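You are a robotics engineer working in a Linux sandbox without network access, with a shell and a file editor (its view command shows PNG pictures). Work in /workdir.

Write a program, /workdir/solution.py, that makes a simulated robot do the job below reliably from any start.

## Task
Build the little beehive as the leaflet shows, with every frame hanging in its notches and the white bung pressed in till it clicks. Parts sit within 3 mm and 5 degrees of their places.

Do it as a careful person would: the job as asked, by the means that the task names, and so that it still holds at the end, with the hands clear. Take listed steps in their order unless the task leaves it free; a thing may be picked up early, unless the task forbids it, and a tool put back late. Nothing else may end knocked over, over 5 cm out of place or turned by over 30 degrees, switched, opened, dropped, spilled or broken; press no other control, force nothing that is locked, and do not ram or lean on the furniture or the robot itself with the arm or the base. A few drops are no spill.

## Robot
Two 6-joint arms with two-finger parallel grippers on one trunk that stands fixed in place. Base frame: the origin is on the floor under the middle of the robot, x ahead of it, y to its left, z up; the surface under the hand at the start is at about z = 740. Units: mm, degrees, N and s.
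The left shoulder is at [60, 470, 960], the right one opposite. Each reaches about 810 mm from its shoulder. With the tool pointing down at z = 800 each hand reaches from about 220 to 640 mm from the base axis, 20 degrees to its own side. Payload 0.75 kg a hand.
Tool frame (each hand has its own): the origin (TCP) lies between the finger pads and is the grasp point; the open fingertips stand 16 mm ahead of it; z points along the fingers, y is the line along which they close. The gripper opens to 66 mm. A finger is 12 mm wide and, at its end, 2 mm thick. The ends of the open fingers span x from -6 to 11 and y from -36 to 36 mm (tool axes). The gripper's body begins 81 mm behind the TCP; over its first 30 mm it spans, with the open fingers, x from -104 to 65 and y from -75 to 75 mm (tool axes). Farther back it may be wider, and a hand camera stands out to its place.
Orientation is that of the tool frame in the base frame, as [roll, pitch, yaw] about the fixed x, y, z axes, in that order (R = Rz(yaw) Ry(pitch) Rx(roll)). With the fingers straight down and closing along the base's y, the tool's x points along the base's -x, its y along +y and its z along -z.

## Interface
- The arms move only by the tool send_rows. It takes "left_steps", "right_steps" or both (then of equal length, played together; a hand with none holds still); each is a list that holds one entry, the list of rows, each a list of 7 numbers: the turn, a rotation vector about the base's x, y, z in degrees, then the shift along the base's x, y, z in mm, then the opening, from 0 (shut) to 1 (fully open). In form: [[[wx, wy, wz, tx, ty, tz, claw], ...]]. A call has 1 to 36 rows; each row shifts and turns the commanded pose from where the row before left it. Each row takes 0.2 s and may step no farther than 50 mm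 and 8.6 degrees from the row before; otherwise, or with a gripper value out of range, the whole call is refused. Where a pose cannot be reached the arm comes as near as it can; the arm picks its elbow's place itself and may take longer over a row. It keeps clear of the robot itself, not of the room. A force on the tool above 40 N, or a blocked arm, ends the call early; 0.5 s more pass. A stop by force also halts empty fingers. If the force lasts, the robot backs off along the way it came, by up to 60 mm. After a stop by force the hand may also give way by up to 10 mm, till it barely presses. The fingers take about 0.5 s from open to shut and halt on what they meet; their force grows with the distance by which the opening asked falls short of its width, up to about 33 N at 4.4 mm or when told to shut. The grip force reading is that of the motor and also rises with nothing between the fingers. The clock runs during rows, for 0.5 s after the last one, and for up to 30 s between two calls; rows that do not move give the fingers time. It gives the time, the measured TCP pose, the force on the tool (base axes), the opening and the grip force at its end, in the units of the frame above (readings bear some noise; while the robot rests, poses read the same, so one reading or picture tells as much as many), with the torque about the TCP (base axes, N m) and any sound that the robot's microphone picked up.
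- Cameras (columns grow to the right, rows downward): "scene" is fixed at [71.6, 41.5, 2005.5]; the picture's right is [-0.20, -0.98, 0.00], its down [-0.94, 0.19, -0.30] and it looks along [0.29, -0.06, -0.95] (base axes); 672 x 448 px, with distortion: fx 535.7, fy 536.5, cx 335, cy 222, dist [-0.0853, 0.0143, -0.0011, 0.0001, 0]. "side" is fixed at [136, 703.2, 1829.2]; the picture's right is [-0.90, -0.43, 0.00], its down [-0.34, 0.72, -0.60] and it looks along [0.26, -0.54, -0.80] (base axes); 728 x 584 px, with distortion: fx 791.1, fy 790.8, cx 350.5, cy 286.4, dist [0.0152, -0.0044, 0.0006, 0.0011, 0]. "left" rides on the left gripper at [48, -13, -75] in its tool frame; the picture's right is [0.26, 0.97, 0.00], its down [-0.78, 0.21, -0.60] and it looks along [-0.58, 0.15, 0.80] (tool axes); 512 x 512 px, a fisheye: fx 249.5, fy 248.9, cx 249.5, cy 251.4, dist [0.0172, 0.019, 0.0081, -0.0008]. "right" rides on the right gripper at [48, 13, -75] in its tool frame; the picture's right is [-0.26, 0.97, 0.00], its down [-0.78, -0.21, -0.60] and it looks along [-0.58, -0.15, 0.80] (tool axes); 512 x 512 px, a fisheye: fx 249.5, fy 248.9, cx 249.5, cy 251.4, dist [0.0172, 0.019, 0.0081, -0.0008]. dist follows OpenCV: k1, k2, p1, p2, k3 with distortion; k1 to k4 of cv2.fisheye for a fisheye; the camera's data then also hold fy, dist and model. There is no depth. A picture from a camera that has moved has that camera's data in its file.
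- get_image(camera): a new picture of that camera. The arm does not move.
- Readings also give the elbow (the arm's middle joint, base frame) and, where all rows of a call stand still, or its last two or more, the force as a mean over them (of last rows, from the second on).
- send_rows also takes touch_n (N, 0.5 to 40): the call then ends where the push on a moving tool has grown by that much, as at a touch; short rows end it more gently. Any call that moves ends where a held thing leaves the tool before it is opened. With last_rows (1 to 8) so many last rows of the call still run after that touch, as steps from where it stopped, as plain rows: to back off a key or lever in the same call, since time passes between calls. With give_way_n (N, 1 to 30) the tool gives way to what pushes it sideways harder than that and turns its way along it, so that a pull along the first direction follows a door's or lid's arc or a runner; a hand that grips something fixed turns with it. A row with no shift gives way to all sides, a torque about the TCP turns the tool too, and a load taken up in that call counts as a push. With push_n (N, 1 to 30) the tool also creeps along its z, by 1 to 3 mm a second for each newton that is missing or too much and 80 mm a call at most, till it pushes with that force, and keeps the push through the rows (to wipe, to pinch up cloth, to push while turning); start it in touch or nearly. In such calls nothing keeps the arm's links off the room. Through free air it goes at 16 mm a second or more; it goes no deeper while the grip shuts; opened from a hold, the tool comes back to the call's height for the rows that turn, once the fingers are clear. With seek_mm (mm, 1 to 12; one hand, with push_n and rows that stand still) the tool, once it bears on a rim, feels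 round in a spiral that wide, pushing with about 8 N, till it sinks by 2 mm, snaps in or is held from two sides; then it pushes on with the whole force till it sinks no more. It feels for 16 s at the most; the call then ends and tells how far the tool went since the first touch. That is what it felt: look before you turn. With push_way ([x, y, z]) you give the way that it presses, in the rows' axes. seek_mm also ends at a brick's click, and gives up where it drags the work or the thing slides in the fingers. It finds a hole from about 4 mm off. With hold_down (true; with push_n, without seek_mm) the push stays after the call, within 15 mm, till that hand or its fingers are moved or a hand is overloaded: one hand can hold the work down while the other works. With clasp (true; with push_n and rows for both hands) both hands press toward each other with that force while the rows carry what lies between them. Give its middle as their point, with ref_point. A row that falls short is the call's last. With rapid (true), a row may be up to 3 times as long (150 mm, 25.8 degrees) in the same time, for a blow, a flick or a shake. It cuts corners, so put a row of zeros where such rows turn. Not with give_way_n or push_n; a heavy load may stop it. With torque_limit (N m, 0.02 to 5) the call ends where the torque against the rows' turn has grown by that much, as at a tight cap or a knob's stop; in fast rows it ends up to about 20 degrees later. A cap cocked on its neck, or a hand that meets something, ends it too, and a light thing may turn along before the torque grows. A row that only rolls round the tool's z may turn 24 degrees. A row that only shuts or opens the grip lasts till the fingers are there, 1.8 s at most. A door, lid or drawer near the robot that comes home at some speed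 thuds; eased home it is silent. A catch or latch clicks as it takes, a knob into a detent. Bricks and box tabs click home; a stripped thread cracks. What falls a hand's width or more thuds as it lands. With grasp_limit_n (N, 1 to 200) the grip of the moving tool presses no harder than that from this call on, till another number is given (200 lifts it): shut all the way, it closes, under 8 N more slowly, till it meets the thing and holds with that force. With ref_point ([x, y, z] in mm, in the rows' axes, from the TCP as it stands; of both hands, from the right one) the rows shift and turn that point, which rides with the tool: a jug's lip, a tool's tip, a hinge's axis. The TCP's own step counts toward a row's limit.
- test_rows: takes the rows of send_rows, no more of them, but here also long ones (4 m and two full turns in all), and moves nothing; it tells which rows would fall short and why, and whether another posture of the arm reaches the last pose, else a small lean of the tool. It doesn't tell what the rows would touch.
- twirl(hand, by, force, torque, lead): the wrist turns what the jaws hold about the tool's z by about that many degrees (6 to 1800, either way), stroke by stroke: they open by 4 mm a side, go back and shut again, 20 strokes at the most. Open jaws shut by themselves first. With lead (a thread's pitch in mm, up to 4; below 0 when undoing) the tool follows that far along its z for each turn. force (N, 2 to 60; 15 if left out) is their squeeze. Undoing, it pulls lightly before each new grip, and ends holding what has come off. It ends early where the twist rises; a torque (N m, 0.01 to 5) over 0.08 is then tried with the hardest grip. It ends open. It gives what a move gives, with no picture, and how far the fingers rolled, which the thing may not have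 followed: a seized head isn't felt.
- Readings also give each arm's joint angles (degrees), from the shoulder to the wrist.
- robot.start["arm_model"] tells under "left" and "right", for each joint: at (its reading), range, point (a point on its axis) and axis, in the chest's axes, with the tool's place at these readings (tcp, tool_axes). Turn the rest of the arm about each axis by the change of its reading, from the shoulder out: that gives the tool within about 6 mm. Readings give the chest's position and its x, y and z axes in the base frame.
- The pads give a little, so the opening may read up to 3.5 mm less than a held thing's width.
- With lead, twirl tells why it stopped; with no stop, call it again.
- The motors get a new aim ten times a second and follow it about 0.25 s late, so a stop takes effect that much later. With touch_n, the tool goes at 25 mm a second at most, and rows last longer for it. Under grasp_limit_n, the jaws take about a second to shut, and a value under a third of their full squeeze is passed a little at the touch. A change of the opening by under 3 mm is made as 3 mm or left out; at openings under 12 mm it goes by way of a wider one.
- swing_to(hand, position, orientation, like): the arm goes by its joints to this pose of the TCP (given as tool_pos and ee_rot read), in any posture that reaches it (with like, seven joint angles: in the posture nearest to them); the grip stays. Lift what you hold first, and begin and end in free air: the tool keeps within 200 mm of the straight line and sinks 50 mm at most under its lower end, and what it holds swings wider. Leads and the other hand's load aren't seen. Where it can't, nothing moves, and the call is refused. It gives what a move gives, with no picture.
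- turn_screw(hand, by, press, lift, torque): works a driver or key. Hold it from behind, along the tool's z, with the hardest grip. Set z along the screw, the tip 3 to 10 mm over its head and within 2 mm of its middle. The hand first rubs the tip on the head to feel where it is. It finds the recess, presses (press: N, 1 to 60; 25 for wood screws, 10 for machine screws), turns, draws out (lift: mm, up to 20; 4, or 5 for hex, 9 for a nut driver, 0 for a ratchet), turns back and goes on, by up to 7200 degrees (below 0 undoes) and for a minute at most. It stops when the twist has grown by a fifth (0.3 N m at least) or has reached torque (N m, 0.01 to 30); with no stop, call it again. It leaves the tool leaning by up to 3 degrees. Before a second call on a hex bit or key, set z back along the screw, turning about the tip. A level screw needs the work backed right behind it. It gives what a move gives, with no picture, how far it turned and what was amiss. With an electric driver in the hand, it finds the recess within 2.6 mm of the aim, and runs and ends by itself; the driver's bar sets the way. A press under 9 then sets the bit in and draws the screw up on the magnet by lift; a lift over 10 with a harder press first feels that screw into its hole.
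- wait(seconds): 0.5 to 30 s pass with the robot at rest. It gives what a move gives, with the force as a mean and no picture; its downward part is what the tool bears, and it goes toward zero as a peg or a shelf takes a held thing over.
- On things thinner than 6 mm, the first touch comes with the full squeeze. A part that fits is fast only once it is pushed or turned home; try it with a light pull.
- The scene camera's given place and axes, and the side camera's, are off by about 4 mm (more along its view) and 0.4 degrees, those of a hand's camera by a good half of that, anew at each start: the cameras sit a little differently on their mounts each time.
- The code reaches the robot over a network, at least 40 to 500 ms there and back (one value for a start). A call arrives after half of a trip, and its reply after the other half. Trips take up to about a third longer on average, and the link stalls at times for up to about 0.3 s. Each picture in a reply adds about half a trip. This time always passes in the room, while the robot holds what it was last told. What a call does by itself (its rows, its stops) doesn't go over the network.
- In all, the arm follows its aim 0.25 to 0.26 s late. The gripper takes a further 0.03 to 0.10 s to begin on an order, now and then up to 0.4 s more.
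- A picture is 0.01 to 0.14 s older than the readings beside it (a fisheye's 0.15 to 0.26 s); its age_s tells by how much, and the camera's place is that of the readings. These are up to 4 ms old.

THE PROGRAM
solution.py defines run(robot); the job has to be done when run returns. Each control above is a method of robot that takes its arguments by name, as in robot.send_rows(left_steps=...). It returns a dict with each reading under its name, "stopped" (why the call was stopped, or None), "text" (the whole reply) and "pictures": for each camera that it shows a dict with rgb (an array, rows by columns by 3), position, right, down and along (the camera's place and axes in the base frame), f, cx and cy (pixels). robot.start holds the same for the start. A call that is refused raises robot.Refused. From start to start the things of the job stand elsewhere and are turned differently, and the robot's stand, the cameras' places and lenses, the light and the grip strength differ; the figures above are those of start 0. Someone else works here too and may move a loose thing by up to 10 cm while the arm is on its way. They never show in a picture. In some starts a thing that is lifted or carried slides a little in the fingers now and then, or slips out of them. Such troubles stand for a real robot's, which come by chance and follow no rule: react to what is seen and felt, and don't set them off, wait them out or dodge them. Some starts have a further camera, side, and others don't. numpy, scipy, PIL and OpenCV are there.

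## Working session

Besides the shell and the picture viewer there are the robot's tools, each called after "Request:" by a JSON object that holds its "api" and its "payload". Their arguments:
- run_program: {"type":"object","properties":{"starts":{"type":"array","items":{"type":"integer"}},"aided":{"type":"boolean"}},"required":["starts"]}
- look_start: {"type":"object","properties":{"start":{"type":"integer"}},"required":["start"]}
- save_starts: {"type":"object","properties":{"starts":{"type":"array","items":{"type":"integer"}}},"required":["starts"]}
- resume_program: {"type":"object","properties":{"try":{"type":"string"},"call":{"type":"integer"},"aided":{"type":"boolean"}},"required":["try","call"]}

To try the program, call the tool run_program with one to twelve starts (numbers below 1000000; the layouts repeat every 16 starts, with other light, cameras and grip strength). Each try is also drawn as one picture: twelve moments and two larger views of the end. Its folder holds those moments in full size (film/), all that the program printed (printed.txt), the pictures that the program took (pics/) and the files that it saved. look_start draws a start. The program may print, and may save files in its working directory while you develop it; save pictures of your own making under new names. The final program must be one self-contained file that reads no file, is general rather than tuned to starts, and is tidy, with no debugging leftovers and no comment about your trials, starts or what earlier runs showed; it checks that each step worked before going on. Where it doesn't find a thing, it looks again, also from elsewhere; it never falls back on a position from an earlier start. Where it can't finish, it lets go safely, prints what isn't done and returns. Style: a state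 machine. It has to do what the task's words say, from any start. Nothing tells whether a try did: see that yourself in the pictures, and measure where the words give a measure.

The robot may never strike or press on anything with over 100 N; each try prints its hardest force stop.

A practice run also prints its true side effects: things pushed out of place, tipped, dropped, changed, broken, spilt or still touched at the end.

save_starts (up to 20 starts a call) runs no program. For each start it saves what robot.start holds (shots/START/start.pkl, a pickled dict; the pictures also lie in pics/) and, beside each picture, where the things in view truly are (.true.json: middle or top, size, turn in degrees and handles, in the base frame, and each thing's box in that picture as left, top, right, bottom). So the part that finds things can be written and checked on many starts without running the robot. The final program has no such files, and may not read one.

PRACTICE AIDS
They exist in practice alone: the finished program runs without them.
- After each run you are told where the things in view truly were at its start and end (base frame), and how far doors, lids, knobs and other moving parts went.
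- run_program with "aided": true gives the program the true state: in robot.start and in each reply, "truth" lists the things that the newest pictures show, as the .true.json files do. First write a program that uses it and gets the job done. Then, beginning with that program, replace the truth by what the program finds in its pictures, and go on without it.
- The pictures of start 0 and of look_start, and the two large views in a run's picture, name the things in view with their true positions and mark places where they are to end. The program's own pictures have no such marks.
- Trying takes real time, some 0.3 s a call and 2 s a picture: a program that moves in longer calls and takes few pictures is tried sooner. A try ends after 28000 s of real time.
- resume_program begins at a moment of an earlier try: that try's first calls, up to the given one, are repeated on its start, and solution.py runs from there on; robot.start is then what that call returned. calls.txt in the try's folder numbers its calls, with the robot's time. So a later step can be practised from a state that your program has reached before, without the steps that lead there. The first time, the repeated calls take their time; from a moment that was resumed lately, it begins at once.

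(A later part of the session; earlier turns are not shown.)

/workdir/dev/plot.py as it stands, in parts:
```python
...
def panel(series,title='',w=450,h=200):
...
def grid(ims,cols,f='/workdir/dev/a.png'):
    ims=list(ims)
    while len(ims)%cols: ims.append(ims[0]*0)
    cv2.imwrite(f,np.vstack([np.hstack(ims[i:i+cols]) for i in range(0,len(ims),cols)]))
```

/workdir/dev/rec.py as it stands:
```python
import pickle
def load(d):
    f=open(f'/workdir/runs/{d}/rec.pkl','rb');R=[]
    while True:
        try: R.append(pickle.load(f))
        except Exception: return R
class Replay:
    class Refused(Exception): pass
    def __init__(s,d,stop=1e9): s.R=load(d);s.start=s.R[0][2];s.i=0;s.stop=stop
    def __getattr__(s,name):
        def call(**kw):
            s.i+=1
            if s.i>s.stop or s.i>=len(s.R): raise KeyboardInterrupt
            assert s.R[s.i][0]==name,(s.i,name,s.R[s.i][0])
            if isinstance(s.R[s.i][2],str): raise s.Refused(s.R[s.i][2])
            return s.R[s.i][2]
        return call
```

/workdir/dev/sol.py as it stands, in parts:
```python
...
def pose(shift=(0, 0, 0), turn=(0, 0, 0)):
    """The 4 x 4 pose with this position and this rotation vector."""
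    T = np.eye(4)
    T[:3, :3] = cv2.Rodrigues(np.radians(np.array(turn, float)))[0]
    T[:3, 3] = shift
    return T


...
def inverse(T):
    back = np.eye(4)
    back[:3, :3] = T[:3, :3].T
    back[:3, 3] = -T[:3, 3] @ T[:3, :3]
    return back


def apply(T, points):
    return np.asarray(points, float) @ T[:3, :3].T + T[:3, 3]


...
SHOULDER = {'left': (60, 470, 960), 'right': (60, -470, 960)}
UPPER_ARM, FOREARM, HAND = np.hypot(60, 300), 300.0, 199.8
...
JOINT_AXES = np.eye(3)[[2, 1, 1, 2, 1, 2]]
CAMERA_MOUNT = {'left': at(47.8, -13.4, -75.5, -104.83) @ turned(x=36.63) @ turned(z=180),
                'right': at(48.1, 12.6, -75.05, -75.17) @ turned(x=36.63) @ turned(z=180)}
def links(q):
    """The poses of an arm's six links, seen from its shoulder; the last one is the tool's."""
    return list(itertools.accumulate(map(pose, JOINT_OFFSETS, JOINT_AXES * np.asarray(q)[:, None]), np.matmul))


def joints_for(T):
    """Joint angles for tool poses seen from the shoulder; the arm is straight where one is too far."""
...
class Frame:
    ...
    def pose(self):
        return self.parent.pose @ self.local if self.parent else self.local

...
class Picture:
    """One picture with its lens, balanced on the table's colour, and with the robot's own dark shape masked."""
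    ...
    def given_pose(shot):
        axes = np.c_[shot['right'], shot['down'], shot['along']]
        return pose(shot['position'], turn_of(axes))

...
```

Request:
{"api": "run_program", "payload": {"starts": [4,13], "aided": true}}

```text
start 4: the program ran to its end; ended at 130 s after 54 calls; force stops 0; side effects: hv side0 is still touched; picture: runs/010_start4/film.png
truly, at the start (base frame, mm): hive floor middle [453.0, -60.0, 809.0], turned -96.0 degrees; notched side wall middle [544.0, 282.0, 798.0], turned -90.0 degrees; notched side wall middle [596.0, 282.0, 798.0], turned -90.0 degrees; end wall middle [492.0, 214.0, 798.0], turned -90.0 degrees; entrance wall middle [488.0, 350.0, 798.0], turned -90.0 degrees; wax frame middle [357.0, 411.0, 808.0], turned -81.0 degrees; wax frame middle [364.0, 368.0, 808.0], turned -81.0 degrees; wax frame middle [370.0, 324.0, 808.0], turned -81.0 degrees; wax frame middle [377.0, 281.0, 808.0], turned -81.0 degrees; queen excluder middle [384.0, 237.0, 802.0], turned -81.0 degrees; candy feeder middle [615.0, -144.0, 782.0], turned -19.0 degrees; entrance gate middle [291.0, 70.0, 770.0], turned -103.0 degrees; crown board middle [333.0, -414.0, 751.0], turned -99.0 degrees; hive roof middle [549.0, -406.0, 768.0], turned -95.0 degrees; feed hole bung middle [626.0, 51.0, 750.0], turned 5.0 degrees; small parts block middle [295.0, 41.0, 753.0], turned -103.0 degrees
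truly, at the end (base frame, mm): hive floor middle [416.0, 10.0, 809.0], turned -95.0 degrees; notched side wall middle [543.0, 283.0, 956.0], turned -90.0 degrees; notched side wall middle [596.0, 282.0, 798.0], turned -90.0 degrees; end wall middle [492.0, 214.0, 798.0], turned -90.0 degrees; entrance wall middle [488.0, 350.0, 798.0], turned -90.0 degrees; wax frame middle [357.0, 411.0, 808.0], turned -81.0 degrees; wax frame middle [364.0, 368.0, 808.0], turned -81.0 degrees; wax frame middle [370.0, 324.0, 808.0], turned -81.0 degrees; wax frame middle [377.0, 281.0, 808.0], turned -81.0 degrees; queen excluder middle [384.0, 237.0, 802.0], turned -81.0 degrees; candy feeder middle [615.0, -144.0, 782.0], turned -19.0 degrees; entrance gate middle [291.0, 70.0, 770.0], turned -103.0 degrees; crown board middle [333.0, -414.0, 751.0], turned -99.0 degrees; hive roof middle [549.0, -406.0, 768.0], turned -95.0 degrees; feed hole bung middle [626.0, 51.0, 750.0], turned 5.0 degrees; slotted board middle [544.0, 282.0, 750.0], turned -90.0 degrees
Setback: the left hand finds no free way
Setback: the left hand finds no free way
Setback: the left hand finds no free way
Setback: the left hand finds no free way

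start 13: the program ran to its end; ended at 886 s after 876 calls; force stops 0; side effects: hv front is still touched; picture: runs/010_start13/film.png
truly, at the start (base frame, mm): hive floor middle [477.0, -13.0, 809.0], turned -87.0 degrees; notched side wall middle [559.0, 341.0, 798.0], turned -98.0 degrees; notched side wall middle [611.0, 334.0, 798.0], turned -98.0 degrees; end wall middle [498.0, 282.0, 798.0], turned -98.0 degrees; entrance wall middle [514.0, 417.0, 798.0], turned -98.0 degrees; wax frame middle [358.0, 418.0, 808.0], turned -84.0 degrees; wax frame middle [363.0, 374.0, 808.0], turned -84.0 degrees; wax frame middle [367.0, 331.0, 808.0], turned -84.0 degrees; wax frame middle [372.0, 287.0, 808.0], turned -84.0 degrees; queen excluder middle [377.0, 243.0, 802.0], turned -84.0 degrees; candy feeder middle [325.0, -109.0, 782.0], turned 168.0 degrees; entrance gate middle [314.0, 82.0, 770.0], turned -91.0 degrees; crown board middle [428.0, -415.0, 751.0], turned -103.0 degrees; hive roof middle [623.0, -385.0, 768.0], turned 90.0 degrees; feed hole bung middle [600.0, -65.0, 750.0], turned 21.0 degrees; frame cradle middle [367.0, 331.0, 791.0], turned -84.0 degrees
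truly, at the end (base frame, mm): hive floor middle [481.0, 68.0, 809.0], turned -104.0 degrees; notched side wall middle [537.0, 33.0, 802.0], turned -104.0 degrees; notched side wall middle [416.0, 64.0, 802.0], turned -104.0 degrees; end wall middle [450.0, -55.0, 802.0], turned 166.0 degrees; entrance wall middle [504.0, 153.0, 929.0], turned 166.0 degrees; wax frame middle [358.0, 418.0, 808.0], turned -84.0 degrees; wax frame middle [363.0, 374.0, 808.0], turned -84.0 degrees; wax frame middle [367.0, 331.0, 808.0], turned -84.0 degrees; wax frame middle [372.0, 287.0, 808.0], turned -84.0 degrees; queen excluder middle [377.0, 243.0, 802.0], turned -84.0 degrees; candy feeder middle [325.0, -109.0, 782.0], turned 168.0 degrees; entrance gate middle [314.0, 82.0, 770.0], turned -91.0 degrees; crown board middle [428.0, -415.0, 751.0], turned -103.0 degrees; hive roof middle [623.0, -385.0, 768.0], turned 90.0 degrees; feed hole bung middle [600.0, -65.0, 750.0], turned 21.0 degrees; small parts block middle [324.0, 55.0, 753.0], turned -91.0 degrees
Setback: the end wall does not go in
Setback: the entrance wall does not go in
Setback: the entrance wall does not go in
Setback: the entrance wall does not go in
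```

```bash
cd /workdir; tail -12 runs/010_start4/log.txt | cut -c1-150| head -0; grep -v look runs/010_start4/log.txt | cut -c1-170 | head -14; echo; grep -v look runs/010_start13/log.txt | sed 's/  */ /g' | cut -c1-150 | head -90
```

```text
0 t0 == survey None 
3 t5 BADFIND crown board [1.07, 1.04, 0.95, 0.92, 0.9, 0.88] [-250.1 -131.0    0.0    0.0    0.0    8.2]
14 t47 == choose None 
15 t47 plan 7 [457.2 -59.9 -95.6] sid->(417,10,-96) sid->(417,20,-111)
15 t47 == slide_hive side wall 
34 t96 == choose side wall 
35 t96 plan 5 [418.9   9.7 -94.9] sid->(419,20,-110)
35 t96 == take side wall left grip [-22.5   0.0  88.6] tilt 40 lean 0 slide 30.0 cost 0.7
47 t120 == carry side wall 
48 t120 TROUBLE the left hand finds no free way
48 t120 == recover side wall 
49 t125 == carry side wall 
50 t125 TROUBLE the left hand finds no free way
50 t125 == recover side wall 

0 t0 == survey None 
3 t5 BADFIND crown board [1.26, 1.08, 1.07, 1.05, 1.0, 1.0] [ -9.4 2.2 0.0 0.0 0.0 179.3]
17 t54 == choose None 
18 t54 plan 5 [479.0 -8.6 -87.2] sid->(449,71,-95)
18 t54 == slide_hive side wall 
37 t98 == choose side wall 
38 t98 plan 3 [449.7 70.8 -94.7] 
38 t98 == take side wall left grip [-7.5 0.0 88.6] tilt 40 lean 0 slide 30.0 cost 0.5
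52 t120 == carry side wall 
57 t131 == insert side wall 
62 t135 steer z140 miss [ 0.7 -0.4 -1.6 -0.3 -0.1 0.1] hand [-1.0 0.9 0.9] Fz -3.5 T-B [ 0.0 0.2 -0.4] tilt 4
67 t139 steer z140 miss [-0.9 -0.0 -0.1 -0.1 0.4 0.0] hand [-0.4 1.1 1.3] Fz -1.3 T-B [ 0.3 -0.1 0.1] tilt 4
70 t141 steer z140 miss [-0.7 0.0 0.4 -0.0 0.2 -0.0] hand [-0.6 0.8 1.1] Fz -0.3 T-B [ 0.3 -0.1 -0.3] tilt 4
75 t145 steer z125 miss [ 1.2 0.2 1.3 0.0 -0.9 0.0] hand [-1.3 0.5 0.3] Fz -1.9 T-B [-0.6 -0.2 -0.8] tilt 4
78 t147 steer z125 miss [-1.7 0.1 -1.1 0.2 0.3 0.0] hand [-1.6 0.2 0.1] Fz -1.7 T-B [ 0.2 -0.0 -1.3] tilt 3
83 t151 steer z125 miss [-2.1 -0.1 -2.3 0.1 0.6 -0.0] hand [-1.6 -0.1 0.0] Fz -4.9 T-B [ 0.2 0.0 -2.1] tilt 2
88 t155 steer z125 miss [-3.5 0.4 -3.6 -0.0 1.4 -0.1] hand [-1.3 0.2 0.2] Fz -5.3 T-B [-0.2 0.4 -1.7] tilt 2
93 t160 steer z140 miss [-0.6 -0.3 -1.8 0.0 0.6 -0.1] hand [-1.1 1.0 0.9] Fz -2.4 T-B [-0.3 0.3 -0.2] tilt 3
96 t162 steer z125 miss [ 0.7 0.2 0.9 0.1 -0.6 0.0] hand [-1.4 0.4 0.4] Fz 3.1 T-B [-0.3 -0.2 -1.4] tilt 4
99 t164 steer z125 miss [-1.1 0.3 -1.3 -0.1 0.3 0.1] hand [-1.5 0.0 0.1] Fz -2.6 T-B [-0.5 0.5 -1.1] tilt 3
104 t168 steer z125 miss [-2.5 0.2 -1.4 -0.0 0.5 0.1] hand [-1.7 -0.3 -0.2] Fz 2.1 T-B [-0.4 0.5 -1.9] tilt 2
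109 t172 steer z125 miss [-1.7 0.9 -1.9 0.2 0.7 0.1] hand [-1.4 -0.3 -0.0] Fz -0.7 T-B [-0.3 0.1 -1.5] tilt 2
114 t176 steer z123 miss [-0.4 0.8 -0.9 0.0 0.7 0.0] hand [-1.5 -0.2 -0.0] Fz -0.9 T-B [-0.5 -0.0 -2.1] tilt 2
119 t180 steer z114 miss [-0.5 -0.4 -2.5 0.1 0.5 -0.3] hand [-1.6 -0.3 -0.2] Fz -6.4 T-B [ 0.7 0.0 -1.5] tilt 1
124 t184 steer z114 miss [-0.9 -0.4 -1.6 0.1 1.0 -0.3] hand [-1.4 -0.0 0.0] Fz -3.6 T-B [-0.4 -0.1 -1.3] tilt 1
129 t188 steer z114 miss [-0.7 0.1 -1.5 0.1 0.6 0.0] hand [-1.6 -0.1 -0.1] Fz -6.6 T-B [ 0.8 -0.6 -1.5] tilt 1
134 t193 steer z90 miss [ 0.6 0.0 -0.8 0.1 -0.0 -0.3] hand [-1.5 -0.1 -0.6] Fz -1.1 T-B [ 0.1 -0.3 -1.2] tilt 1
139 t198 steer z45 miss [ 0.7 0.3 -1.4 0.1 -0.0 -0.2] hand [-1.5 -0.1 -1.1] Fz -3.5 T-B [ 0.0 0.4 -1.6] tilt 1
142 t200 steer z30 miss [-0.3 0.2 -1.0 0.1 0.4 -0.1] hand [-1.4 -0.0 -0.9] Fz 2.6 T-B [-0.3 -0.6 -1.0] tilt 1
142 t200 == release side wall 
145 t205 == check side wall 
148 t206 CHECK side wall [ 0.4 0.2 0.8 0.2 -0.7 -0.3] T-B [-0.0 -0.5 -0.8] tilt 0
148 t206 == choose side wall 
149 t206 plan 3 [449.4 72.5 -93.6] 
149 t206 == take side wall left grip [ 0.6 0.0 85.2] tilt 10 lean 0 slide 0.0 cost 0.0
162 t227 == carry side wall 
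166 t238 == insert side wall 
170 t243 steer z140 miss [-0.1 -0.9 -2.4 -0.2 0.1 0.2] hand [0.7 2.1 0.1] Fz 0.3 T-B [ 0.4 0.0 -0.5] tilt 3
174 t247 steer z140 miss [ 0.1 -0.7 -1.2 -0.1 0.1 0.2] hand [0.6 2.2 0.1] Fz -4.2 T-B [ 0.3 -0.1 -0.7] tilt 3
178 t251 steer z140 miss [ 0.1 -0.7 -1.2 -0.1 0.1 0.2] hand [0.6 2.2 0.1] Fz -5.2 T-B [ 0.4 -0.1 -0.8] tilt 3
182 t255 steer z140 miss [ 0.0 -0.7 -1.2 -0.1 0.0 0.1] hand [0.6 2.2 0.1] Fz -5.1 T-B [ 0.4 -0.2 -0.7] tilt 3
186 t259 steer z125 miss [ 0.4 0.1 1.1 0.2 -0.2 0.0] hand [0.5 2.2 0.1] Fz 2.2 T-B [ 0.4 -0.7 -0.5] tilt 3
190 t262 steer z123 miss [ 0.4 0.2 -0.6 -0.0 0.1 0.0] hand [0.6 2.2 0.3] Fz -1.8 T-B [ 0.0 -0.1 -0.4] tilt 3
192 t264 steer z114 miss [-0.0 -0.3 -0.4 0.1 -0.2 -0.1] hand [0.6 2.2 0.1] Fz -2.6 T-B [ 0.5 -0.5 -0.5] tilt 2
196 t268 steer z90 miss [ 1.5 0.7 2.2 0.1 -0.6 0.0] hand [0.6 2.2 0.1] Fz 0.4 T-B [ 0.4 -0.3 -0.2] tilt 0
198 t270 steer z90 miss [-0.7 -0.2 -1.4 -0.0 0.3 0.0] hand [0.6 2.2 0.1] Fz -1.6 T-B [ 0.9 -0.5 -0.6] tilt 0
202 t275 steer z45 miss [-0.9 -0.1 0.2 0.2 0.1 -0.0] hand [0.6 2.2 0.1] Fz 1.8 T-B [ 1.3 -0.4 -0.2] tilt 0
206 t278 steer z45 miss [-0.9 -0.1 0.1 0.2 0.1 -0.0] hand [0.5 2.2 0.0] Fz 1.6 T-B [ 0.3 -0.5 -0.1] tilt 0
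210 t282 steer z45 miss [-0.9 -0.1 -0.0 0.2 0.1 -0.0] hand [0.6 2.2 0.0] Fz 1.0 T-B [ 0.3 -0.5 0.0] tilt 0
214 t286 steer z45 miss [-0.9 -0.1 -0.2 0.2 0.1 -0.0] hand [0.5 2.3 0.0] Fz 0.8 T-B [ 0.2 -0.5 0.2] tilt 0
218 t291 steer z-0 miss [-0.9 -0.3 0.3 0.1 0.2 -0.1] hand [ 0.5 2.2 -0.0] Fz 1.9 T-B [ 1.2 -0.3 0.7] tilt 0
222 t294 steer z-0 miss [-0.7 -0.3 0.2 0.1 0.0 -0.1] hand [ 0.5 2.2 -0.2] Fz 2.2 T-B [ 1.1 -0.3 -0.2] tilt 0
222 t294 == release side wall 
225 t299 == check side wall 
227 t300 CHECK side wall [-0.1 -0.3 -0.3 -0.0 -0.2 -0.0] T-B [ 0.7 -0.5 0.3] tilt 0
227 t300 == choose side wall 
228 t300 plan 3 [449.2 72.3 -93.7] 
228 t300 == take end wall left grip [-8.1 0.0 97.6] tilt 60 lean 0 slide 30.0 cost 1.1
242 t324 == carry end wall 
247 t336 == insert end wall 
252 t340 steer z140 miss [ 0.5 -1.1 -1.9 -0.3 0.0 -0.1] hand [-1.4 -0.6 0.1] Fz -5.4 T-B [ 1.2 1.0 -0.9] tilt 5
255 t342 steer z140 miss [ 0.0 -0.2 -0.7 0.0 0.2 0.0] hand [-1.4 -0.6 -0.0] Fz -3.0 T-B [ 0.6 0.9 -1.1] tilt 5
260 t346 steer z125 miss [-0.1 -0.3 0.4 0.1 0.1 -0.1] hand [-1.6 -0.8 0.3] Fz 2.2 T-B [ 0.7 1.7 -1.8] tilt 5
264 t349 steer z123 miss [-0.1 0.2 -0.5 0.3 0.2 -0.0] hand [-1.4 -0.6 0.1] Fz -2.4 T-B [ 0.6 0.8 -1.3] tilt 5
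268 t352 steer z114 miss [-0.4 0.2 0.3 0.1 0.1 -0.0] hand [-1.6 -0.6 0.1] Fz -3.1 T-B [ 0.3 1.5 -1.2] tilt 3
273 t357 steer z90 miss [ 1.0 -0.5 -2.8 -0.1 -0.5 -0.1] hand [-1.5 -0.1 0.7] Fz -5.8 T-B [ 0.7 1.4 -1.2] tilt 0
278 t361 steer z90 miss [ 1.5 0.1 -1.4 0.1 -0.7 -0.1] hand [-1.9 0.0 1.2] Fz -5.6 T-B [ 1.3 0.8 -1.6] tilt 0
283 t365 steer z90 miss [ 1.2 -3.2 -3.5 -2.0 -0.1 -0.0] hand [0.8 0.8 1.1] Fz -3.7 T-B [1.6 2.0 1.5] tilt 0
288 t370 steer z90 miss [ 0.9 -3.0 -3.2 -0.9 -0.3 0.0] hand [0.8 0.8 1.2] Fz -4.0 T-B [1.4 0.2 1.2] tilt 1
293 t375 steer z140 miss [ 0.3 0.2 2.3 0.2 0.2 -0.0] hand [0.2 0.1 1.3] Fz -3.7 T-B [ 2.3 0.3 -0.1] tilt 6
298 t379 steer z140 miss [ 0.9 -0.2 0.1 0.3 0.1 0.1] hand [0.1 0.0 1.1] Fz -5.4 T-B [2.7 0.6 0.2] tilt 6
303 t384 steer z140 miss [ 0.6 -0.6 -0.9 -0.0 -0.1 -0.1] hand [-0.0 0.1 1.2] Fz -4.5 T-B [2.8 0.1 0.2] tilt 6
308 t388 steer z125 miss [-2.1 1.2 2.9 0.7 0.4 0.0] hand [ 0.1 -0.1 1.1] Fz 2.8 T-B [ 2.5 0.2 -0.3] tilt 6
311 t390 steer z125 miss [-2.0 0.3 2.6 0.5 0.2 0.4] hand [ 0.1 -0.1 1.0] Fz 2.8 T-B [ 2.4 0.0 -0.1] tilt 6
314 t391 steer z125 miss [-2.5 0.2 2.7 0.4 0.4 0.2] hand [ 0.1 -0.0 1.0] Fz 7.6 T-B [ 2.3 -0.3 -0.1] tilt 6
317 t393 steer z125 miss [-2.2 -0.2 2.6 0.3 0.4 0.2] hand [ 0.1 -0.0 1.0] Fz 7.1 T-B [ 2.7 -0.0 -0.0] tilt 6
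322 t397 steer z140 miss [ 0.7 -1.2 -2.8 -0.1 -0.5 0.3] hand [0.3 0.1 1.2] Fz 0.2 T-B [ 2.4 -0.4 0.0] tilt 5
327 t401 steer z140 miss [-0.2 -0.2 1.9 0.1 0.0 0.0] hand [0.1 0.1 1.2] Fz -1.5 T-B [ 2.6 -0.4 -0.7] tilt 6
331 t404 steer z140 miss [ 0.7 0.1 0.2 0.1 -0.2 -0.0] hand [ 0.0 -0.2 1.3] Fz -1.9 T-B [2.3 0.2 0.0] tilt 6
336 t408 steer z125 miss [-1.8 0.2 3.6 0.3 0.3 0.1] hand [-0.1 0.1 1.2] Fz 3.2 T-B [ 2.3 -0.6 -0.0] tilt 6
339 t410 steer z125 miss [-2.4 -0.3 2.9 0.1 0.5 -0.0] hand [-0.0 0.1 1.3] Fz 6.1 T-B [ 2.6 -0.0 -0.4] tilt 6
342 t412 steer z125 miss [-2.3 -0.3 2.9 0.1 0.5 0.1] hand [-0.0 0.1 1.3] Fz 4.9 T-B [ 2.6 -0.1 -0.4] tilt 6
345 t413 steer z125 miss [-0.3 -0.4 1.8 0.2 -1.1 0.3] hand [-0.2 -0.1 2.3] Fz 7.7 T-B [ 2.8 0.4 -2.2] tilt 4
350 t418 steer z140 miss [-0.8 -0.0 0.1 0.2 -0.1 0.5] hand [-0.3 -0.1 2.5] Fz 2.0 T-B [1.6 1.0 0.0] tilt 6
354 t420 steer z139 miss [ 0.3 -0.0 -0.3 0.1 -0.2 0.0] hand [-0.2 -0.1 2.5] Fz -2.2 T-B [ 1.5 1.0 -0.5] tilt 5
359 t424 steer z125 miss [-1.9 0.7 3.6 0.3 0.5 0.1] hand [-0.2 -0.1 2.6] Fz 3.8 T-B [1.9 0.8 0.0] tilt 6
362 t426 steer z125 miss [-2.4 -0.1 2.3 0.4 -0.1 0.2] hand [-0.1 -0.1 3.0] Fz 5.8 T-B [2.7 0.7 0.2] tilt 5
365 t428 steer z125 miss [-2.0 -1.9 -3.7 -0.0 -0.2 0.5] hand [-0.1 -0.1 3.0] Fz 2.6 T-B [2.1 1.3 0.2] tilt 5
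370 t432 steer z125 miss [ 2.3 -2.2 -4.5 -1.0 -0.1 0.1] hand [-0.2 -0.0 2.8] Fz -4.8 T-B [ 1.9 1.8 -0.6] tilt 5
370 t432 TROUBLE the end wall does not go in
```

```bash
cd /workdir/dev; cat plot.py; cat > r2.py <<'E'
import sys;sys.path[:0]=['/workdir','/workdir/dev']
import rec,numpy as np
from sol import *
np.set_printoptions(suppress=True,precision=2,linewidth=200,floatmode='fixed',sign=' ')
def joints(d):
    C={};out=[];Q={}
    for n,(name,kw,r) in enumerate(rec.load(d)):
        if isinstance(r,str): continue
        if name=='swing_to': C[kw['hand']]=pose(kw['position'],Rotation.from_euler('xyz',kw['orientation'],degrees=True).as_rotvec(degrees=True))
        if name=='send_rows':
            s='left' if 'left_steps' in kw else 'right';S=inverse(pose(SHOULDER[s]));O=[joints_for(S@C[s])]
            for row in kw[s+'_steps'][0]:
                p=C[s][:3,3]+row[3:6];C[s]=pose(turn=row[:3])@C[s];C[s][:3,3]=p;O.append(joints_for(S@C[s]))
            T=S@pose(r[s+'_tool_pos'],Rotation.from_euler('xyz',r[s+'_ee_rot'],degrees=True).as_rotvec(degrees=True))
            q=joints_for(T);out.append(dict(n=n,s=s,O=np.array(O),q=q,q0=Q.get(s,q),t=r['time'],F=r[s+'_contact_force'],w=r[s+'_gripper_width'],stop=r['stopped']));Q[s]=q
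        if name=='get_image' and kw['camera'] in SHOULDER and out:
            s=kw['camera'];q=joints_for(inverse(pose(SHOULDER[s]))@Picture.given_pose(r['pictures'][s])@inverse(CAMERA_MOUNT[s]))
            if out[-1]['s']==s: out[-1]['later']=q
    return out
if __name__=='__main__':
    for e in joints(sys.argv[1]):
        if int(sys.argv[2])<=e['n']<=int(sys.argv[3]): print(e['n'],len(e['O'])-1,'do',(e['O'][-1]-e['O'][0])[:5],'dq',(e['q']-e['q0'])[:5],'lead',(e['O'][-1]-e['q'])[:5],'creep' if 'later' in e else '',(e['later']-e['q'])[:3] if 'later' in e else '')
E
python3 r2.py 010_start13 58 108;  python3 r2.py 010_start13 167 190
```

```text
import numpy as np,cv2
COL=[(200,0,0),(0,0,220),(0,150,0),(0,160,220),(160,0,160),(120,120,0),(0,0,0)]
def panel(series,title='',w=450,h=200):
    im=np.full((h,w,3),255,np.uint8)
    series=[(np.arange(len(s)),np.asarray(s)) if np.ndim(s[0])==0 else s for s in series]
    X=np.concatenate([s[0] for s in series]);Y=np.concatenate([s[1] for s in series])
    x0,x1,y0,y1=X.min(),X.max()+1e-9,np.nanmin(Y),np.nanmax(Y)+1e-9
    fy=lambda y:h-8-(y-y0)/(y1-y0)*(h-26)
    if y0<0<y1: cv2.line(im,(40,int(fy(0))),(w,int(fy(0))),(200,200,200))
    for s,c in zip(series,COL*5):
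        P=np.c_[40+(np.asarray(s[0])-x0)/(x1-x0)*(w-48),fy(np.asarray(s[1]))].astype(np.int32)
        if len(s)<3: cv2.polylines(im,[P],False,c,1,cv2.LINE_AA)
        for p in P: cv2.circle(im,tuple(map(int,p)),1 if len(s)<3 else 2,c,-1)
    for t,p in (('%.2f'%y1,(0,22)),('%.2f'%y0,(0,h-4)),(title+' x:%.1f..%.1f'%(x0,x1),(60,12))): cv2.putText(im,t,p,0,.4,(0,0,0),1,cv2.LINE_AA)
    cv2.rectangle(im,(0,0),(w-1,h-1),(150,150,150))
    return im
def grid(ims,cols,f='/workdir/dev/a.png'):
    ims=list(ims)
    while len(ims)%cols: ims.append(ims[0]*0)
    cv2.imwrite(f,np.vstack([np.hstack(ims[i:i+cols]) for i in range(0,len(ims),cols)]))
58 4 do [-0.16  0.06  1.67  0.73 -1.35] dq [-0.15  0.16  1.68  0.54 -1.51] lead [-0.15 -0.48 -0.29 -0.12 -0.00]  
59 3 do [-0.02 -2.78 -0.74 -0.39  0.43] dq [-0.10  0.12 -0.49 -0.12  0.36] lead [-0.07 -3.38 -0.54 -0.39  0.06]  
60 3 do [ 0.27  0.08  0.53  0.00 -0.31] dq [ 0.03 -0.10 -0.02 -0.02 -0.09] lead [ 0.17 -3.20  0.00 -0.37 -0.17] creep [-0.02  0.01  0.00]
63 3 do [-0.03 -0.16  0.01  0.49  0.00] dq [ 0.02 -0.04 -0.13  0.47  0.22] lead [ 0.12 -3.31  0.14 -0.35 -0.38]  
64 3 do [-0.24 -0.09 -0.05 -0.39 -0.00] dq [-0.06  0.01 -0.06 -0.00  0.09] lead [-0.07 -3.42  0.15 -0.74 -0.48]  
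65 3 do [ 0.25  0.02 -0.02  0.01  0.02] dq [-0.01 -0.11  0.07 -0.13 -0.26] lead [ 0.19 -3.29  0.06 -0.59 -0.20] creep [ 0.02 -0.07  0.03]
68 3 do [ 0.04 -0.09  0.25 -0.39 -0.17] dq [ 0.00 -0.01 -0.06  0.02  0.05] lead [ 0.23 -3.37  0.37 -1.00 -0.42] creep [ 0.02 -0.06  0.09]
71 4 do [-0.00  3.16  2.02 -0.51 -1.87] dq [ 0.04  0.09  2.47 -0.80 -2.26] lead [ 0.19 -0.30 -0.09 -0.70 -0.03]  
72 3 do [ 0.00  0.01 -0.58 -0.02  0.31] dq [ 0.10  0.17 -0.00 -0.37  0.12] lead [ 0.09 -0.46 -0.66 -0.36  0.16]  
73 3 do [-0.27  0.01 -0.01  0.24  0.01] dq [-0.01  0.01 -0.02  0.01  0.00] lead [-0.17 -0.46 -0.65 -0.12  0.17] creep [-0.03  0.02 -0.06]
76 3 do [-0.36  0.26 -0.78  1.86  0.47] dq [-0.35  0.11 -0.38  1.81  0.25] lead [-0.17 -0.30 -1.06 -0.07  0.39] creep [ 0.02  0.04 -0.06]
79 3 do [-0.00  0.12 -0.27  0.17  0.15] dq [-0.07  0.19 -0.23  0.20  0.16] lead [-0.10 -0.37 -1.10 -0.10  0.39]  
80 3 do [ 0.13 -0.00 -0.07  0.03  0.05] dq [-0.00  0.20 -0.33  0.35  0.24] lead [ 0.04 -0.58 -0.83 -0.42  0.20]  
81 3 do [-0.00 -2.58 -0.00  0.06 -0.21] dq [-0.01 -0.11  0.13 -0.20 -0.14] lead [ 0.04 -3.05 -0.97 -0.17  0.12] creep [ 0.01  0.01  0.01]
84 3 do [-0.03 -0.00 -0.13  0.05  0.00] dq [ 0.00 -0.03 -0.14  0.36 -0.06] lead [ 0.01 -3.02 -0.95 -0.48  0.18]  
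85 3 do [-0.01  2.75 -0.05  0.04  0.29] dq [-0.04  0.44 -0.59  0.05  0.44] lead [ 0.04 -0.70 -0.42 -0.50  0.03]  
86 3 do [-0.00 -2.58  0.35  0.07 -0.15] dq [-0.03 -0.07  0.10  0.22 -0.02] lead [ 0.07 -3.21 -0.17 -0.64 -0.09] creep [ 0.01  0.01 -0.02]
89 5 do [ 0.25 -0.78 -1.70 -0.59  1.53] dq [ 0.22 -0.96 -0.86 -0.96  1.07] lead [ 0.11 -3.03 -1.00 -0.27  0.37]  
90 3 do [-0.24  2.68 -0.15  0.28  0.08] dq [-0.00  0.05 -0.23  0.15  0.20] lead [-0.12 -0.40 -0.93 -0.15  0.25]  
91 3 do [-0.00  0.03 -0.13 -0.24  0.04] dq [-0.06  0.01 -0.02 -0.02  0.03] lead [-0.07 -0.38 -1.05 -0.37  0.26] creep [ 0.01  0.03  0.01]
94 4 do [ 0.44  0.25  3.20 -1.50 -2.44] dq [ 0.25  0.22  2.51 -1.73 -2.19] lead [ 0.12 -0.34 -0.36 -0.14  0.02] creep [-0.01  0.03 -0.11]
97 3 do [-0.51  0.23 -1.19  1.42  0.60] dq [-0.22  0.41 -0.81  1.38  0.44] lead [-0.17 -0.51 -0.74 -0.09  0.17] creep [-0.01 -0.01 -0.00]
100 3 do [ 0.00 -2.50  0.00  0.22  0.00] dq [-0.10 -0.08  0.11  0.37 -0.14] lead [-0.07 -2.93 -0.85 -0.24  0.31]  
101 3 do [ 0.12 -0.00 -0.38  0.00  0.22] dq [-0.02 -0.01 -0.38  0.16  0.16] lead [ 0.07 -2.92 -0.85 -0.40  0.36]  
102 3 do [-0.00  2.72  0.54  0.04  0.07] dq [ 0.04  0.08  0.11  0.18  0.18] lead [ 0.02 -0.29 -0.42 -0.54  0.26] creep [-0.01  0.02 -0.05]
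105 3 do [-0.29 -0.00 -0.78  0.33 -0.28] dq [-0.14  0.19 -0.21  0.25 -0.01] lead [-0.13 -0.47 -0.99 -0.47 -0.02]  
106 3 do [ 0.21 -2.59  0.58  0.03  0.04] dq [-0.03 -0.00 -0.11 -0.07  0.04] lead [ 0.11 -3.06 -0.30 -0.37 -0.01]  
107 3 do [-0.00  0.02 -0.02  0.01  0.02] dq [-0.01 -0.02 -0.01  0.06 -0.14] lead [ 0.11 -3.02 -0.31 -0.42  0.15] creep [ 0.04  0.00  0.01]
167 3 do [-0.00 -2.04  1.24 -0.29 -1.21] dq [-0.03 -0.02  0.87 -0.22 -0.64] lead [-0.17 -2.83 -0.12 -0.17 -0.24]  
168 3 do [ 0.29 -0.10  0.35 -0.00 -0.45] dq [ 0.04 -0.02  0.21 -0.02 -0.47] lead [ 0.09 -2.91  0.01 -0.15 -0.22]  
169 3 do [-0.00 -0.03  0.20  0.00 -0.14] dq [-0.02 -0.19  0.49 -0.01 -0.30] lead [ 0.10 -2.75 -0.27 -0.14 -0.06] creep [-0.02 -0.06  0.16]
171 3 do [-0.00 -0.16 -0.42  0.17  0.15] dq [-0.03 -0.14  0.09  0.00 -0.10] lead [ 0.13 -2.78 -0.78  0.03  0.19]  
172 3 do [ 0.00 -0.04 -0.09 -0.00  0.06] dq [ 0.00  0.00  0.00  0.00  0.00] lead [ 0.13 -2.82 -0.87  0.03  0.25]  
173 3 do [ 0.00  0.00  0.00 -0.00  0.00] dq [-0.01 -0.06  0.05  0.07 -0.06] lead [ 0.14 -2.75 -0.92 -0.05  0.31] creep [ 0.01  0.05 -0.07]
175 3 do [ 0.01 -0.01  0.00  0.00 -0.01] dq [ 0.00  0.00  0.00  0.00  0.00] lead [ 0.15 -2.76 -0.92 -0.05  0.29]  
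176 3 do [ 0.00 -0.02  0.02 -0.21 -0.02] dq [ 0.00  0.00  0.00  0.00  0.00] lead [ 0.15 -2.78 -0.90 -0.25  0.27]  
177 3 do [ 0.00  0.00  0.00  0.00  0.00] dq [ 0.00  0.00  0.00  0.00  0.00] lead [ 0.15 -2.78 -0.90 -0.25  0.27] creep [ 0.01  0.05 -0.09]
179 3 do [-0.02  0.01 -0.03  0.00  0.02] dq [ 0.00  0.00  0.00  0.00  0.00] lead [ 0.14 -2.77 -0.93 -0.25  0.30]  
180 3 do [ 0.00 -0.02  0.03  0.02 -0.02] dq [ 0.00  0.00  0.00  0.00  0.00] lead [ 0.14 -2.79 -0.90 -0.23  0.27]  
181 3 do [ 0.00  0.00  0.00  0.00  0.00] dq [ 0.00  0.00  0.00  0.00  0.00] lead [ 0.14 -2.79 -0.90 -0.23  0.27] creep [ 0.01  0.05 -0.08]
183 4 do [ 0.00  2.78  2.68 -0.08 -2.70] dq [ 0.05  0.01  2.36 -0.13 -2.75] lead [ 0.09 -0.01 -0.59 -0.17  0.32]  
184 3 do [-0.00 -0.06 -0.38  0.00  0.13] dq [ 0.00  0.00  0.01 -0.00 -0.02] lead [ 0.09 -0.08 -0.98 -0.17  0.47]  
185 3 do [ 0.00 -0.00  0.00 -0.00 -0.00] dq [ 0.00  0.00  0.00  0.00  0.00] lead [ 0.09 -0.08 -0.98 -0.17  0.46] creep [ 0.01  0.02 -0.05]
187 3 do [ 0.26 -2.66  1.36 -0.08 -0.67] dq [ 0.29 -0.06  0.81 -0.23 -0.41] lead [ 0.07 -2.68 -0.42 -0.03  0.21]  
188 3 do [-0.00 -0.10  0.00  0.15  0.04] dq [ 0.02 -0.00  0.00 -0.00  0.00] lead [ 0.05 -2.77 -0.43  0.12  0.25]  
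189 3 do [-0.22  0.00 -0.00 -0.00 -0.00] dq [ 0.02 -0.00  0.00 -0.00  0.00] lead [-0.19 -2.77 -0.43  0.12  0.25] creep [-0.02  0.02  0.02]
```

```bash
cd /workdir/dev; cat > r3.py <<'E'
from r2 import *
R=rec.load('010_start13');J=joints('010_start13');D=[]
for e in J:
    r=R[e['n']][2];s=e['s'];m=-1 if s=='left' else 1;q=np.delete(r[s+'_joint angles'],2)*(m,1,1,m,1,m);D.append(e['q']-q)
    T=pose(SHOULDER[s])@links(q)[-1]
    if 58<=e['n']<=86: print(e['n'],q,'lead',e['O'][-1]-q,'pos-fk',r[s+'_tool_pos']-T[:3,3])
D=np.array(D);print(D.mean(0),D.std(0))
E
python3 r3.py
```

```text
58 [-32.20  39.70  56.80 -40.50  65.40  75.10] lead [-0.14 -0.61 -0.13 -0.14 -0.04 -0.29] pos-fk [-0.27  0.29  0.43]
59 [-32.30  39.80  56.30 -40.50  65.70  74.60] lead [-0.05 -3.49 -0.37 -0.53  0.09 -0.30] pos-fk [-0.60  0.13  0.42]
60 [-32.30  39.70  56.30 -40.50  65.60  74.20] lead [ 0.22 -3.31  0.15 -0.53 -0.12  0.00] pos-fk [-0.40  0.31  0.49]
63 [-32.20  39.70  56.20 -40.20  65.90  74.20] lead [ 0.08 -3.46  0.27 -0.34 -0.42  0.16] pos-fk [-0.46 -0.04  0.80]
64 [-32.30  39.70  56.20 -40.20  65.90  74.10] lead [-0.06 -3.55  0.22 -0.73 -0.42  0.23] pos-fk [-0.32  0.24  1.00]
65 [-32.30  39.60  56.20 -40.20  65.80  74.10] lead [ 0.19 -3.44  0.19 -0.71 -0.31  0.22] pos-fk [-0.22 -0.18  0.97]
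68 [-32.30  39.50  56.20 -40.20  65.80  74.10] lead [ 0.22 -3.42  0.45 -1.10 -0.48  0.48] pos-fk [-0.20 -0.19  0.31]
71 [-32.30  39.70  58.60 -41.00  63.50  75.80] lead [ 0.22 -0.47  0.07 -0.81 -0.05  0.48] pos-fk [-0.24  0.28  1.02]
72 [-32.20  39.80  58.60 -41.40  63.60  76.20] lead [ 0.12 -0.55 -0.51 -0.43  0.16  0.09] pos-fk [-0.25  0.37  0.23]
73 [-32.20  39.80  58.60 -41.40  63.60  76.20] lead [-0.14 -0.54 -0.53 -0.19  0.18 -0.12] pos-fk [-0.25  0.27  0.23]
76 [-32.50  40.00  58.10 -39.60  63.90  75.10] lead [-0.20 -0.48 -0.81 -0.13  0.34 -0.33] pos-fk [-0.81  0.04  0.38]
79 [-32.60  40.10  58.00 -39.30  64.00  75.10] lead [-0.10 -0.45 -0.98 -0.26  0.40 -0.33] pos-fk [-0.55 -0.15  0.36]
80 [-32.60  40.30  57.80 -39.00  64.20  74.70] lead [ 0.03 -0.65 -0.84 -0.53  0.25 -0.34] pos-fk [-0.27 -0.24  1.03]
81 [-32.60  40.30  57.70 -39.20  64.20  74.80] lead [ 0.03 -3.23 -0.74 -0.27  0.03 -0.32] pos-fk [-0.54 -0.02  0.80]
84 [-32.60  40.20  57.70 -38.90  64.00  74.20] lead [-0.00 -3.13 -0.87 -0.52  0.23  0.21] pos-fk [-0.52  0.01  0.79]
85 [-32.70  40.60  57.20 -38.80  64.40  74.20] lead [ 0.09 -0.78 -0.43 -0.58  0.12  0.17] pos-fk [ 0.01  0.28  1.02]
86 [-32.70  40.50  57.20 -38.60  64.50  74.20] lead [ 0.09 -3.27 -0.07 -0.71 -0.12  0.04] pos-fk [-0.08  0.14  0.13]
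[-0.01 -0.11  0.13  0.03 -0.03 -0.07] [ 0.03  0.04  0.07  0.08  0.07  0.08]
```

```bash
cd /workdir; cat > dev/v.py <<'E'
import cv2,numpy as np,sys
# v.py run n1 n2 ... [crop=x0,y0,x1,y1] [w=width]
d=sys.argv[1];o=dict(a.split('=') for a in sys.argv[2:] if '=' in a);ns=[int(a) for a in sys.argv[2:] if '=' not in a]
A=[cv2.imread(f'/workdir/runs/{d}/ov{n:04d}.jpg') for n in ns]
x0,y0,x1,y1=map(int,o.get('crop','100,0,900,640').split(','));w=int(o.get('w',800));c=int(o.get('cols',2))
A=[cv2.resize(a[y0:y1,x0:x1] if a.shape[0]==a.shape[1] else a,(w,w*(y1-y0)//(x1-x0)),interpolation=cv2.INTER_AREA if w<x1-x0 else cv2.INTER_CUBIC) for a in A]
c=min(c,len(A));A+=[A[0]*0]*(-len(A)%c)
cv2.imwrite('/workdir/dev/a.png',np.vstack([np.hstack(A[i:i+c]) for i in range(0,len(A),c)]))
E
python3 dev/v.py 010_start13 254 255 302 303; grep -E '^(24[0-9]|25[0-9]|27[78]|28[23]|30[23]) .*look' runs/010_start13/log.txt
```

```text
243 t324   look left rac.7 end.2 ent.2 cra.3 fra.2 fra.2 fra.6 fra.9 exc.1
243 t324   look left rac.7 end.2 ent.2 cra.3 fra.2 fra.2 fra.7 fra.9 exc.1
246 t336   look right lea.0 rac.8 sid.6 sid.6 end.8 ent.6 cra.7 fra.9 exc.3 fee.4 flo.6 bun1.0
247 t336   look left lea.1 roo.7 sid.8 end.6 flo.9
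251 t340   look right lea.0 rac.8 sid.7 sid.5 end.6 ent.6 cra.7 fra1.0 exc.3 fee.4 flo.6 bun1.0
252 t340   look left lea.1 roo.7 sid.7 end.5 flo.8
254 t342   look right lea.0 rac.8 sid.7 sid.5 end.6 ent.6 cra.7 fra1.0 exc.2 fee.4 flo.6 bun1.0
255 t342   look left lea.1 roo.7 sid.7 end.5 flo.8
259 t346   look right lea.0 rac.7 sid.7 sid.3 end.6 ent.6 cra.7 fra1.0 exc.3 fee.4 flo.6 bun1.0
277 t361   look right lea.0 rac.7 sid.7 sid.3 end.5 ent.5 cra.7 fra1.0 exc.3 fee.4 flo.6 bun1.0
277 t361   look right lea.0 rac.7 sid.7 sid.3 end.6 ent.5 cra.7 fra1.0 exc.3 fee.4 flo.6 bun1.0
278 t361   look left lea.1 roo.7 sid.8 end.5 flo.8
282 t365   look right lea.0 rac.7 sid.6 sid.3 end.4 ent.5 cra.7 fra1.0 exc.3 fee.4 flo.6 bun1.0
282 t365   look right lea.0 rac.7 sid.6 sid.3 end.6 ent.5 cra.7 fra1.0 exc.3 fee.4 flo.6 bun1.0
283 t365   look left lea.1 roo.7 sid.7 end.1 flo.8
302 t384   look right lea.0 rac.7 sid.6 sid.5 end.7 ent.5 cra.8 fra.9 exc.2 fee.4 flo.6 bun1.0
303 t384   look left lea.1 roo.7 sid.7 end.0 flo.8
```

View /workdir/dev/a.png

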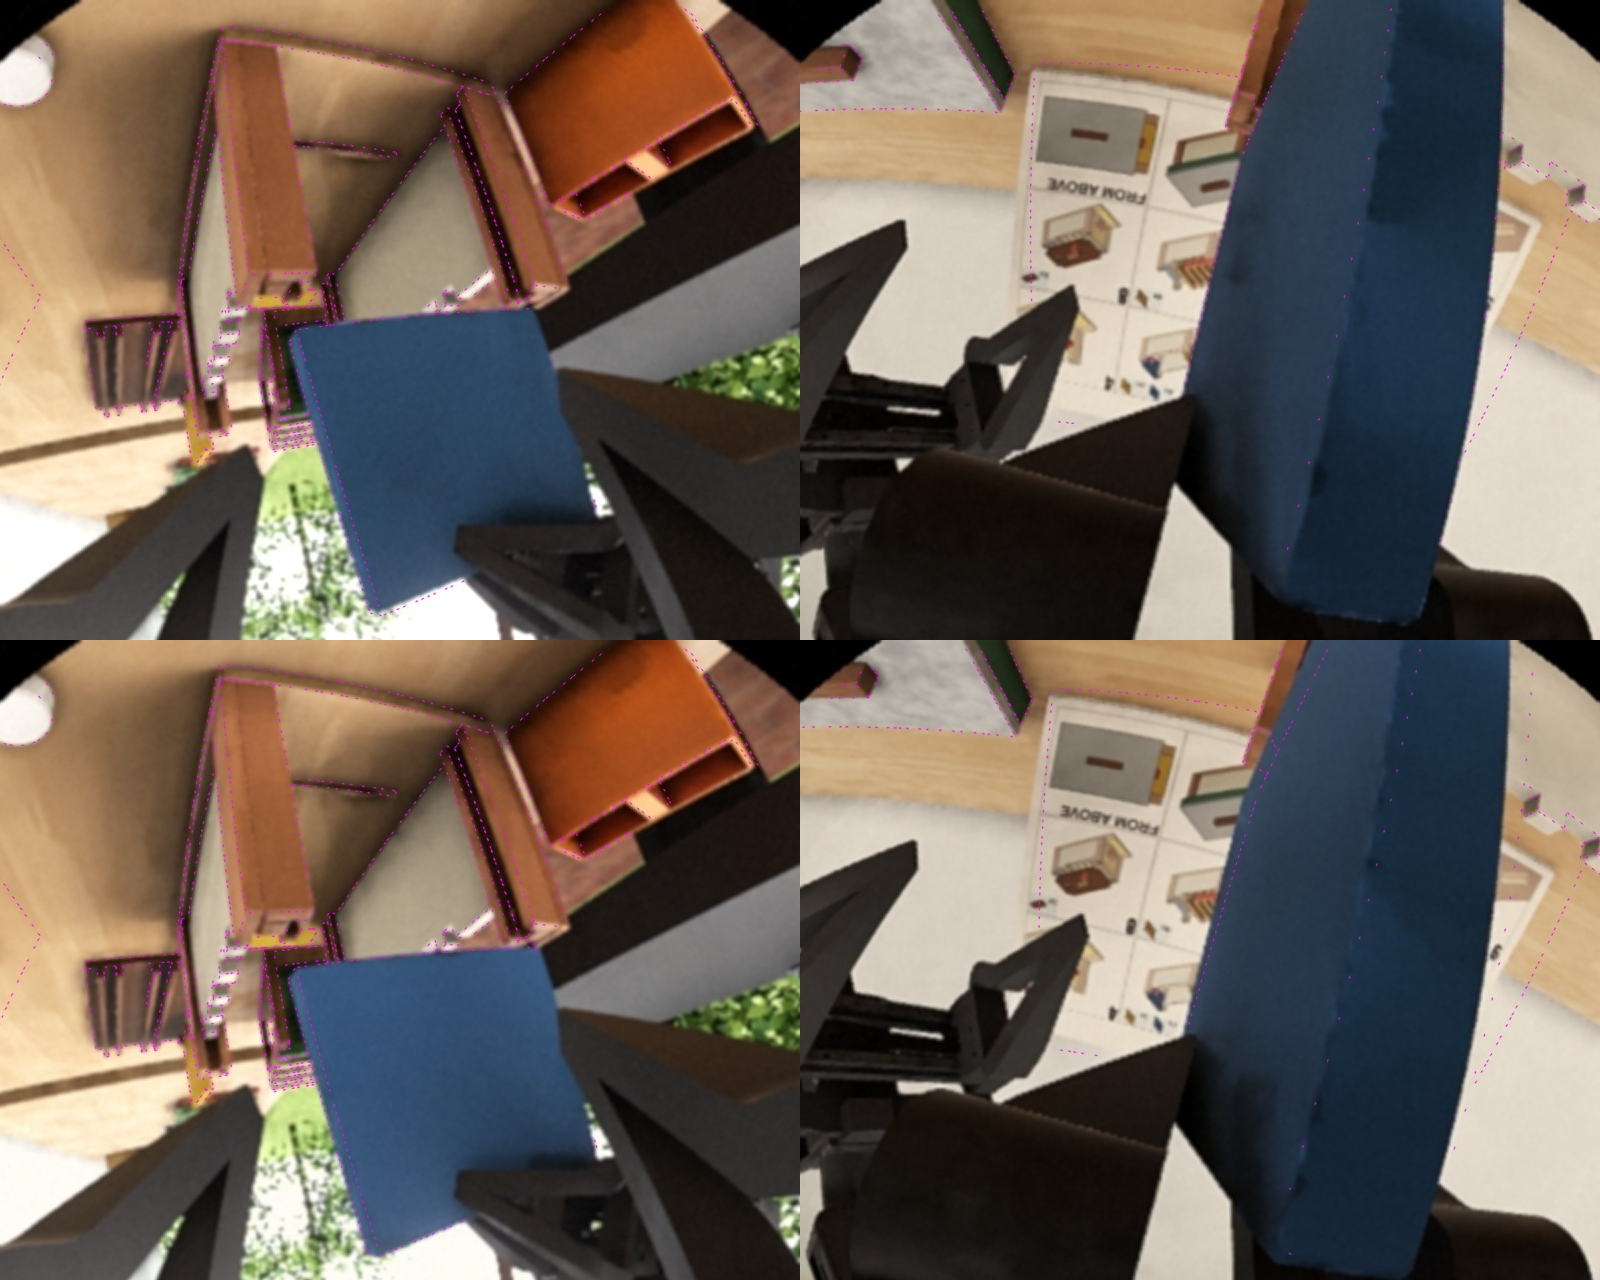

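```bash
cd /workdir/dev; cat > r3.py <<'E'
from r2 import *
import plot
def levers(q,P):
    L=links(q);return np.array([[np.cross(T[:3,:3]@a,apply(L[k],p)-T[:3,3])[2]*(k>=j) for k,p in P] for j,(T,a) in enumerate(zip(L,JOINT_AXES))])
P=[(2,(0,0,0)),(3,(0,0,0)),(5,(0,0,0)),(5,(100,0,-HAND))]
D=[[] for j in range(6)]
for d in sys.argv[1:]:
    R=rec.load(d)
    for e in joints(d):
        r=R[e['n']][2];s=e['s'];m=-1 if s=='left' else 1
        if any('out of reach' in k for k in r) or r['stopped']: break
        q=np.delete(r[s+'_joint angles'],2)*(m,1,1,m,1,m)+(0,-.11,.13,0,0,0);lv=levers(q,P);O=e['O'];dO=np.diff(O,axis=0)
        for j in range(6):
            k=np.flatnonzero(abs(dO[:,j])>.01)
            if not len(k): continue
            sg=np.sign(dO[k[-1],j]);dq=(e['q']-e['q0'])[j]
            if dq*sg>.2: D[j].append([sg,O[-1,j]-q[j],abs(dO[-2,j]),e['w']<12,*lv[j],s=='left'])
ims=[]
for j in range(6):
    d=np.array(D[j]);tau=d[:,4:8]@((.5,.6,.5,0) if j<5 else (0,0,0,1))
    ims.append(plot.panel([(tau[k],d[k,1]) for k in ((d[:,0]<0)&(d[:,2]<.7),(d[:,0]>0)&(d[:,2]<.7),(d[:,0]<0)&(d[:,2]>=.7),(d[:,0]>0)&(d[:,2]>=.7))],f'j{j}',600,330))
    for sg in (-1,1):
        k=d[:,0]==sg;A=np.c_[np.ones(len(d)),np.maximum(tau,0)/100,np.minimum(tau,0)/100,d[:,3]*d[:,6]/100,np.minimum(d[:,2],2)][k];c=np.linalg.lstsq(A,d[k,1],rcond=1e-3)[0];print(j,sg,k.sum(),c,'res %.2f'%np.std(d[k,1]-A@c))
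plot.grid(ims,3)
E
python3 r3.py 009_start{4,6,9,13} 010_start{4,13} 007_start{4,13,15,39} 2>&1 | tail -12
```

```text
Traceback (most recent call last):
  File "/workdir/dev/r3.py", line 17, in <module>
    if dq*sg>.2: D[j].append([sg,O[-1,j]-q[j],abs(dO[-2,j]),e['w']<12,*lv[j],s=='left'])
                                                  ~~^^^^^^
IndexError: index -2 is out of bounds for axis 0 with size 1
```

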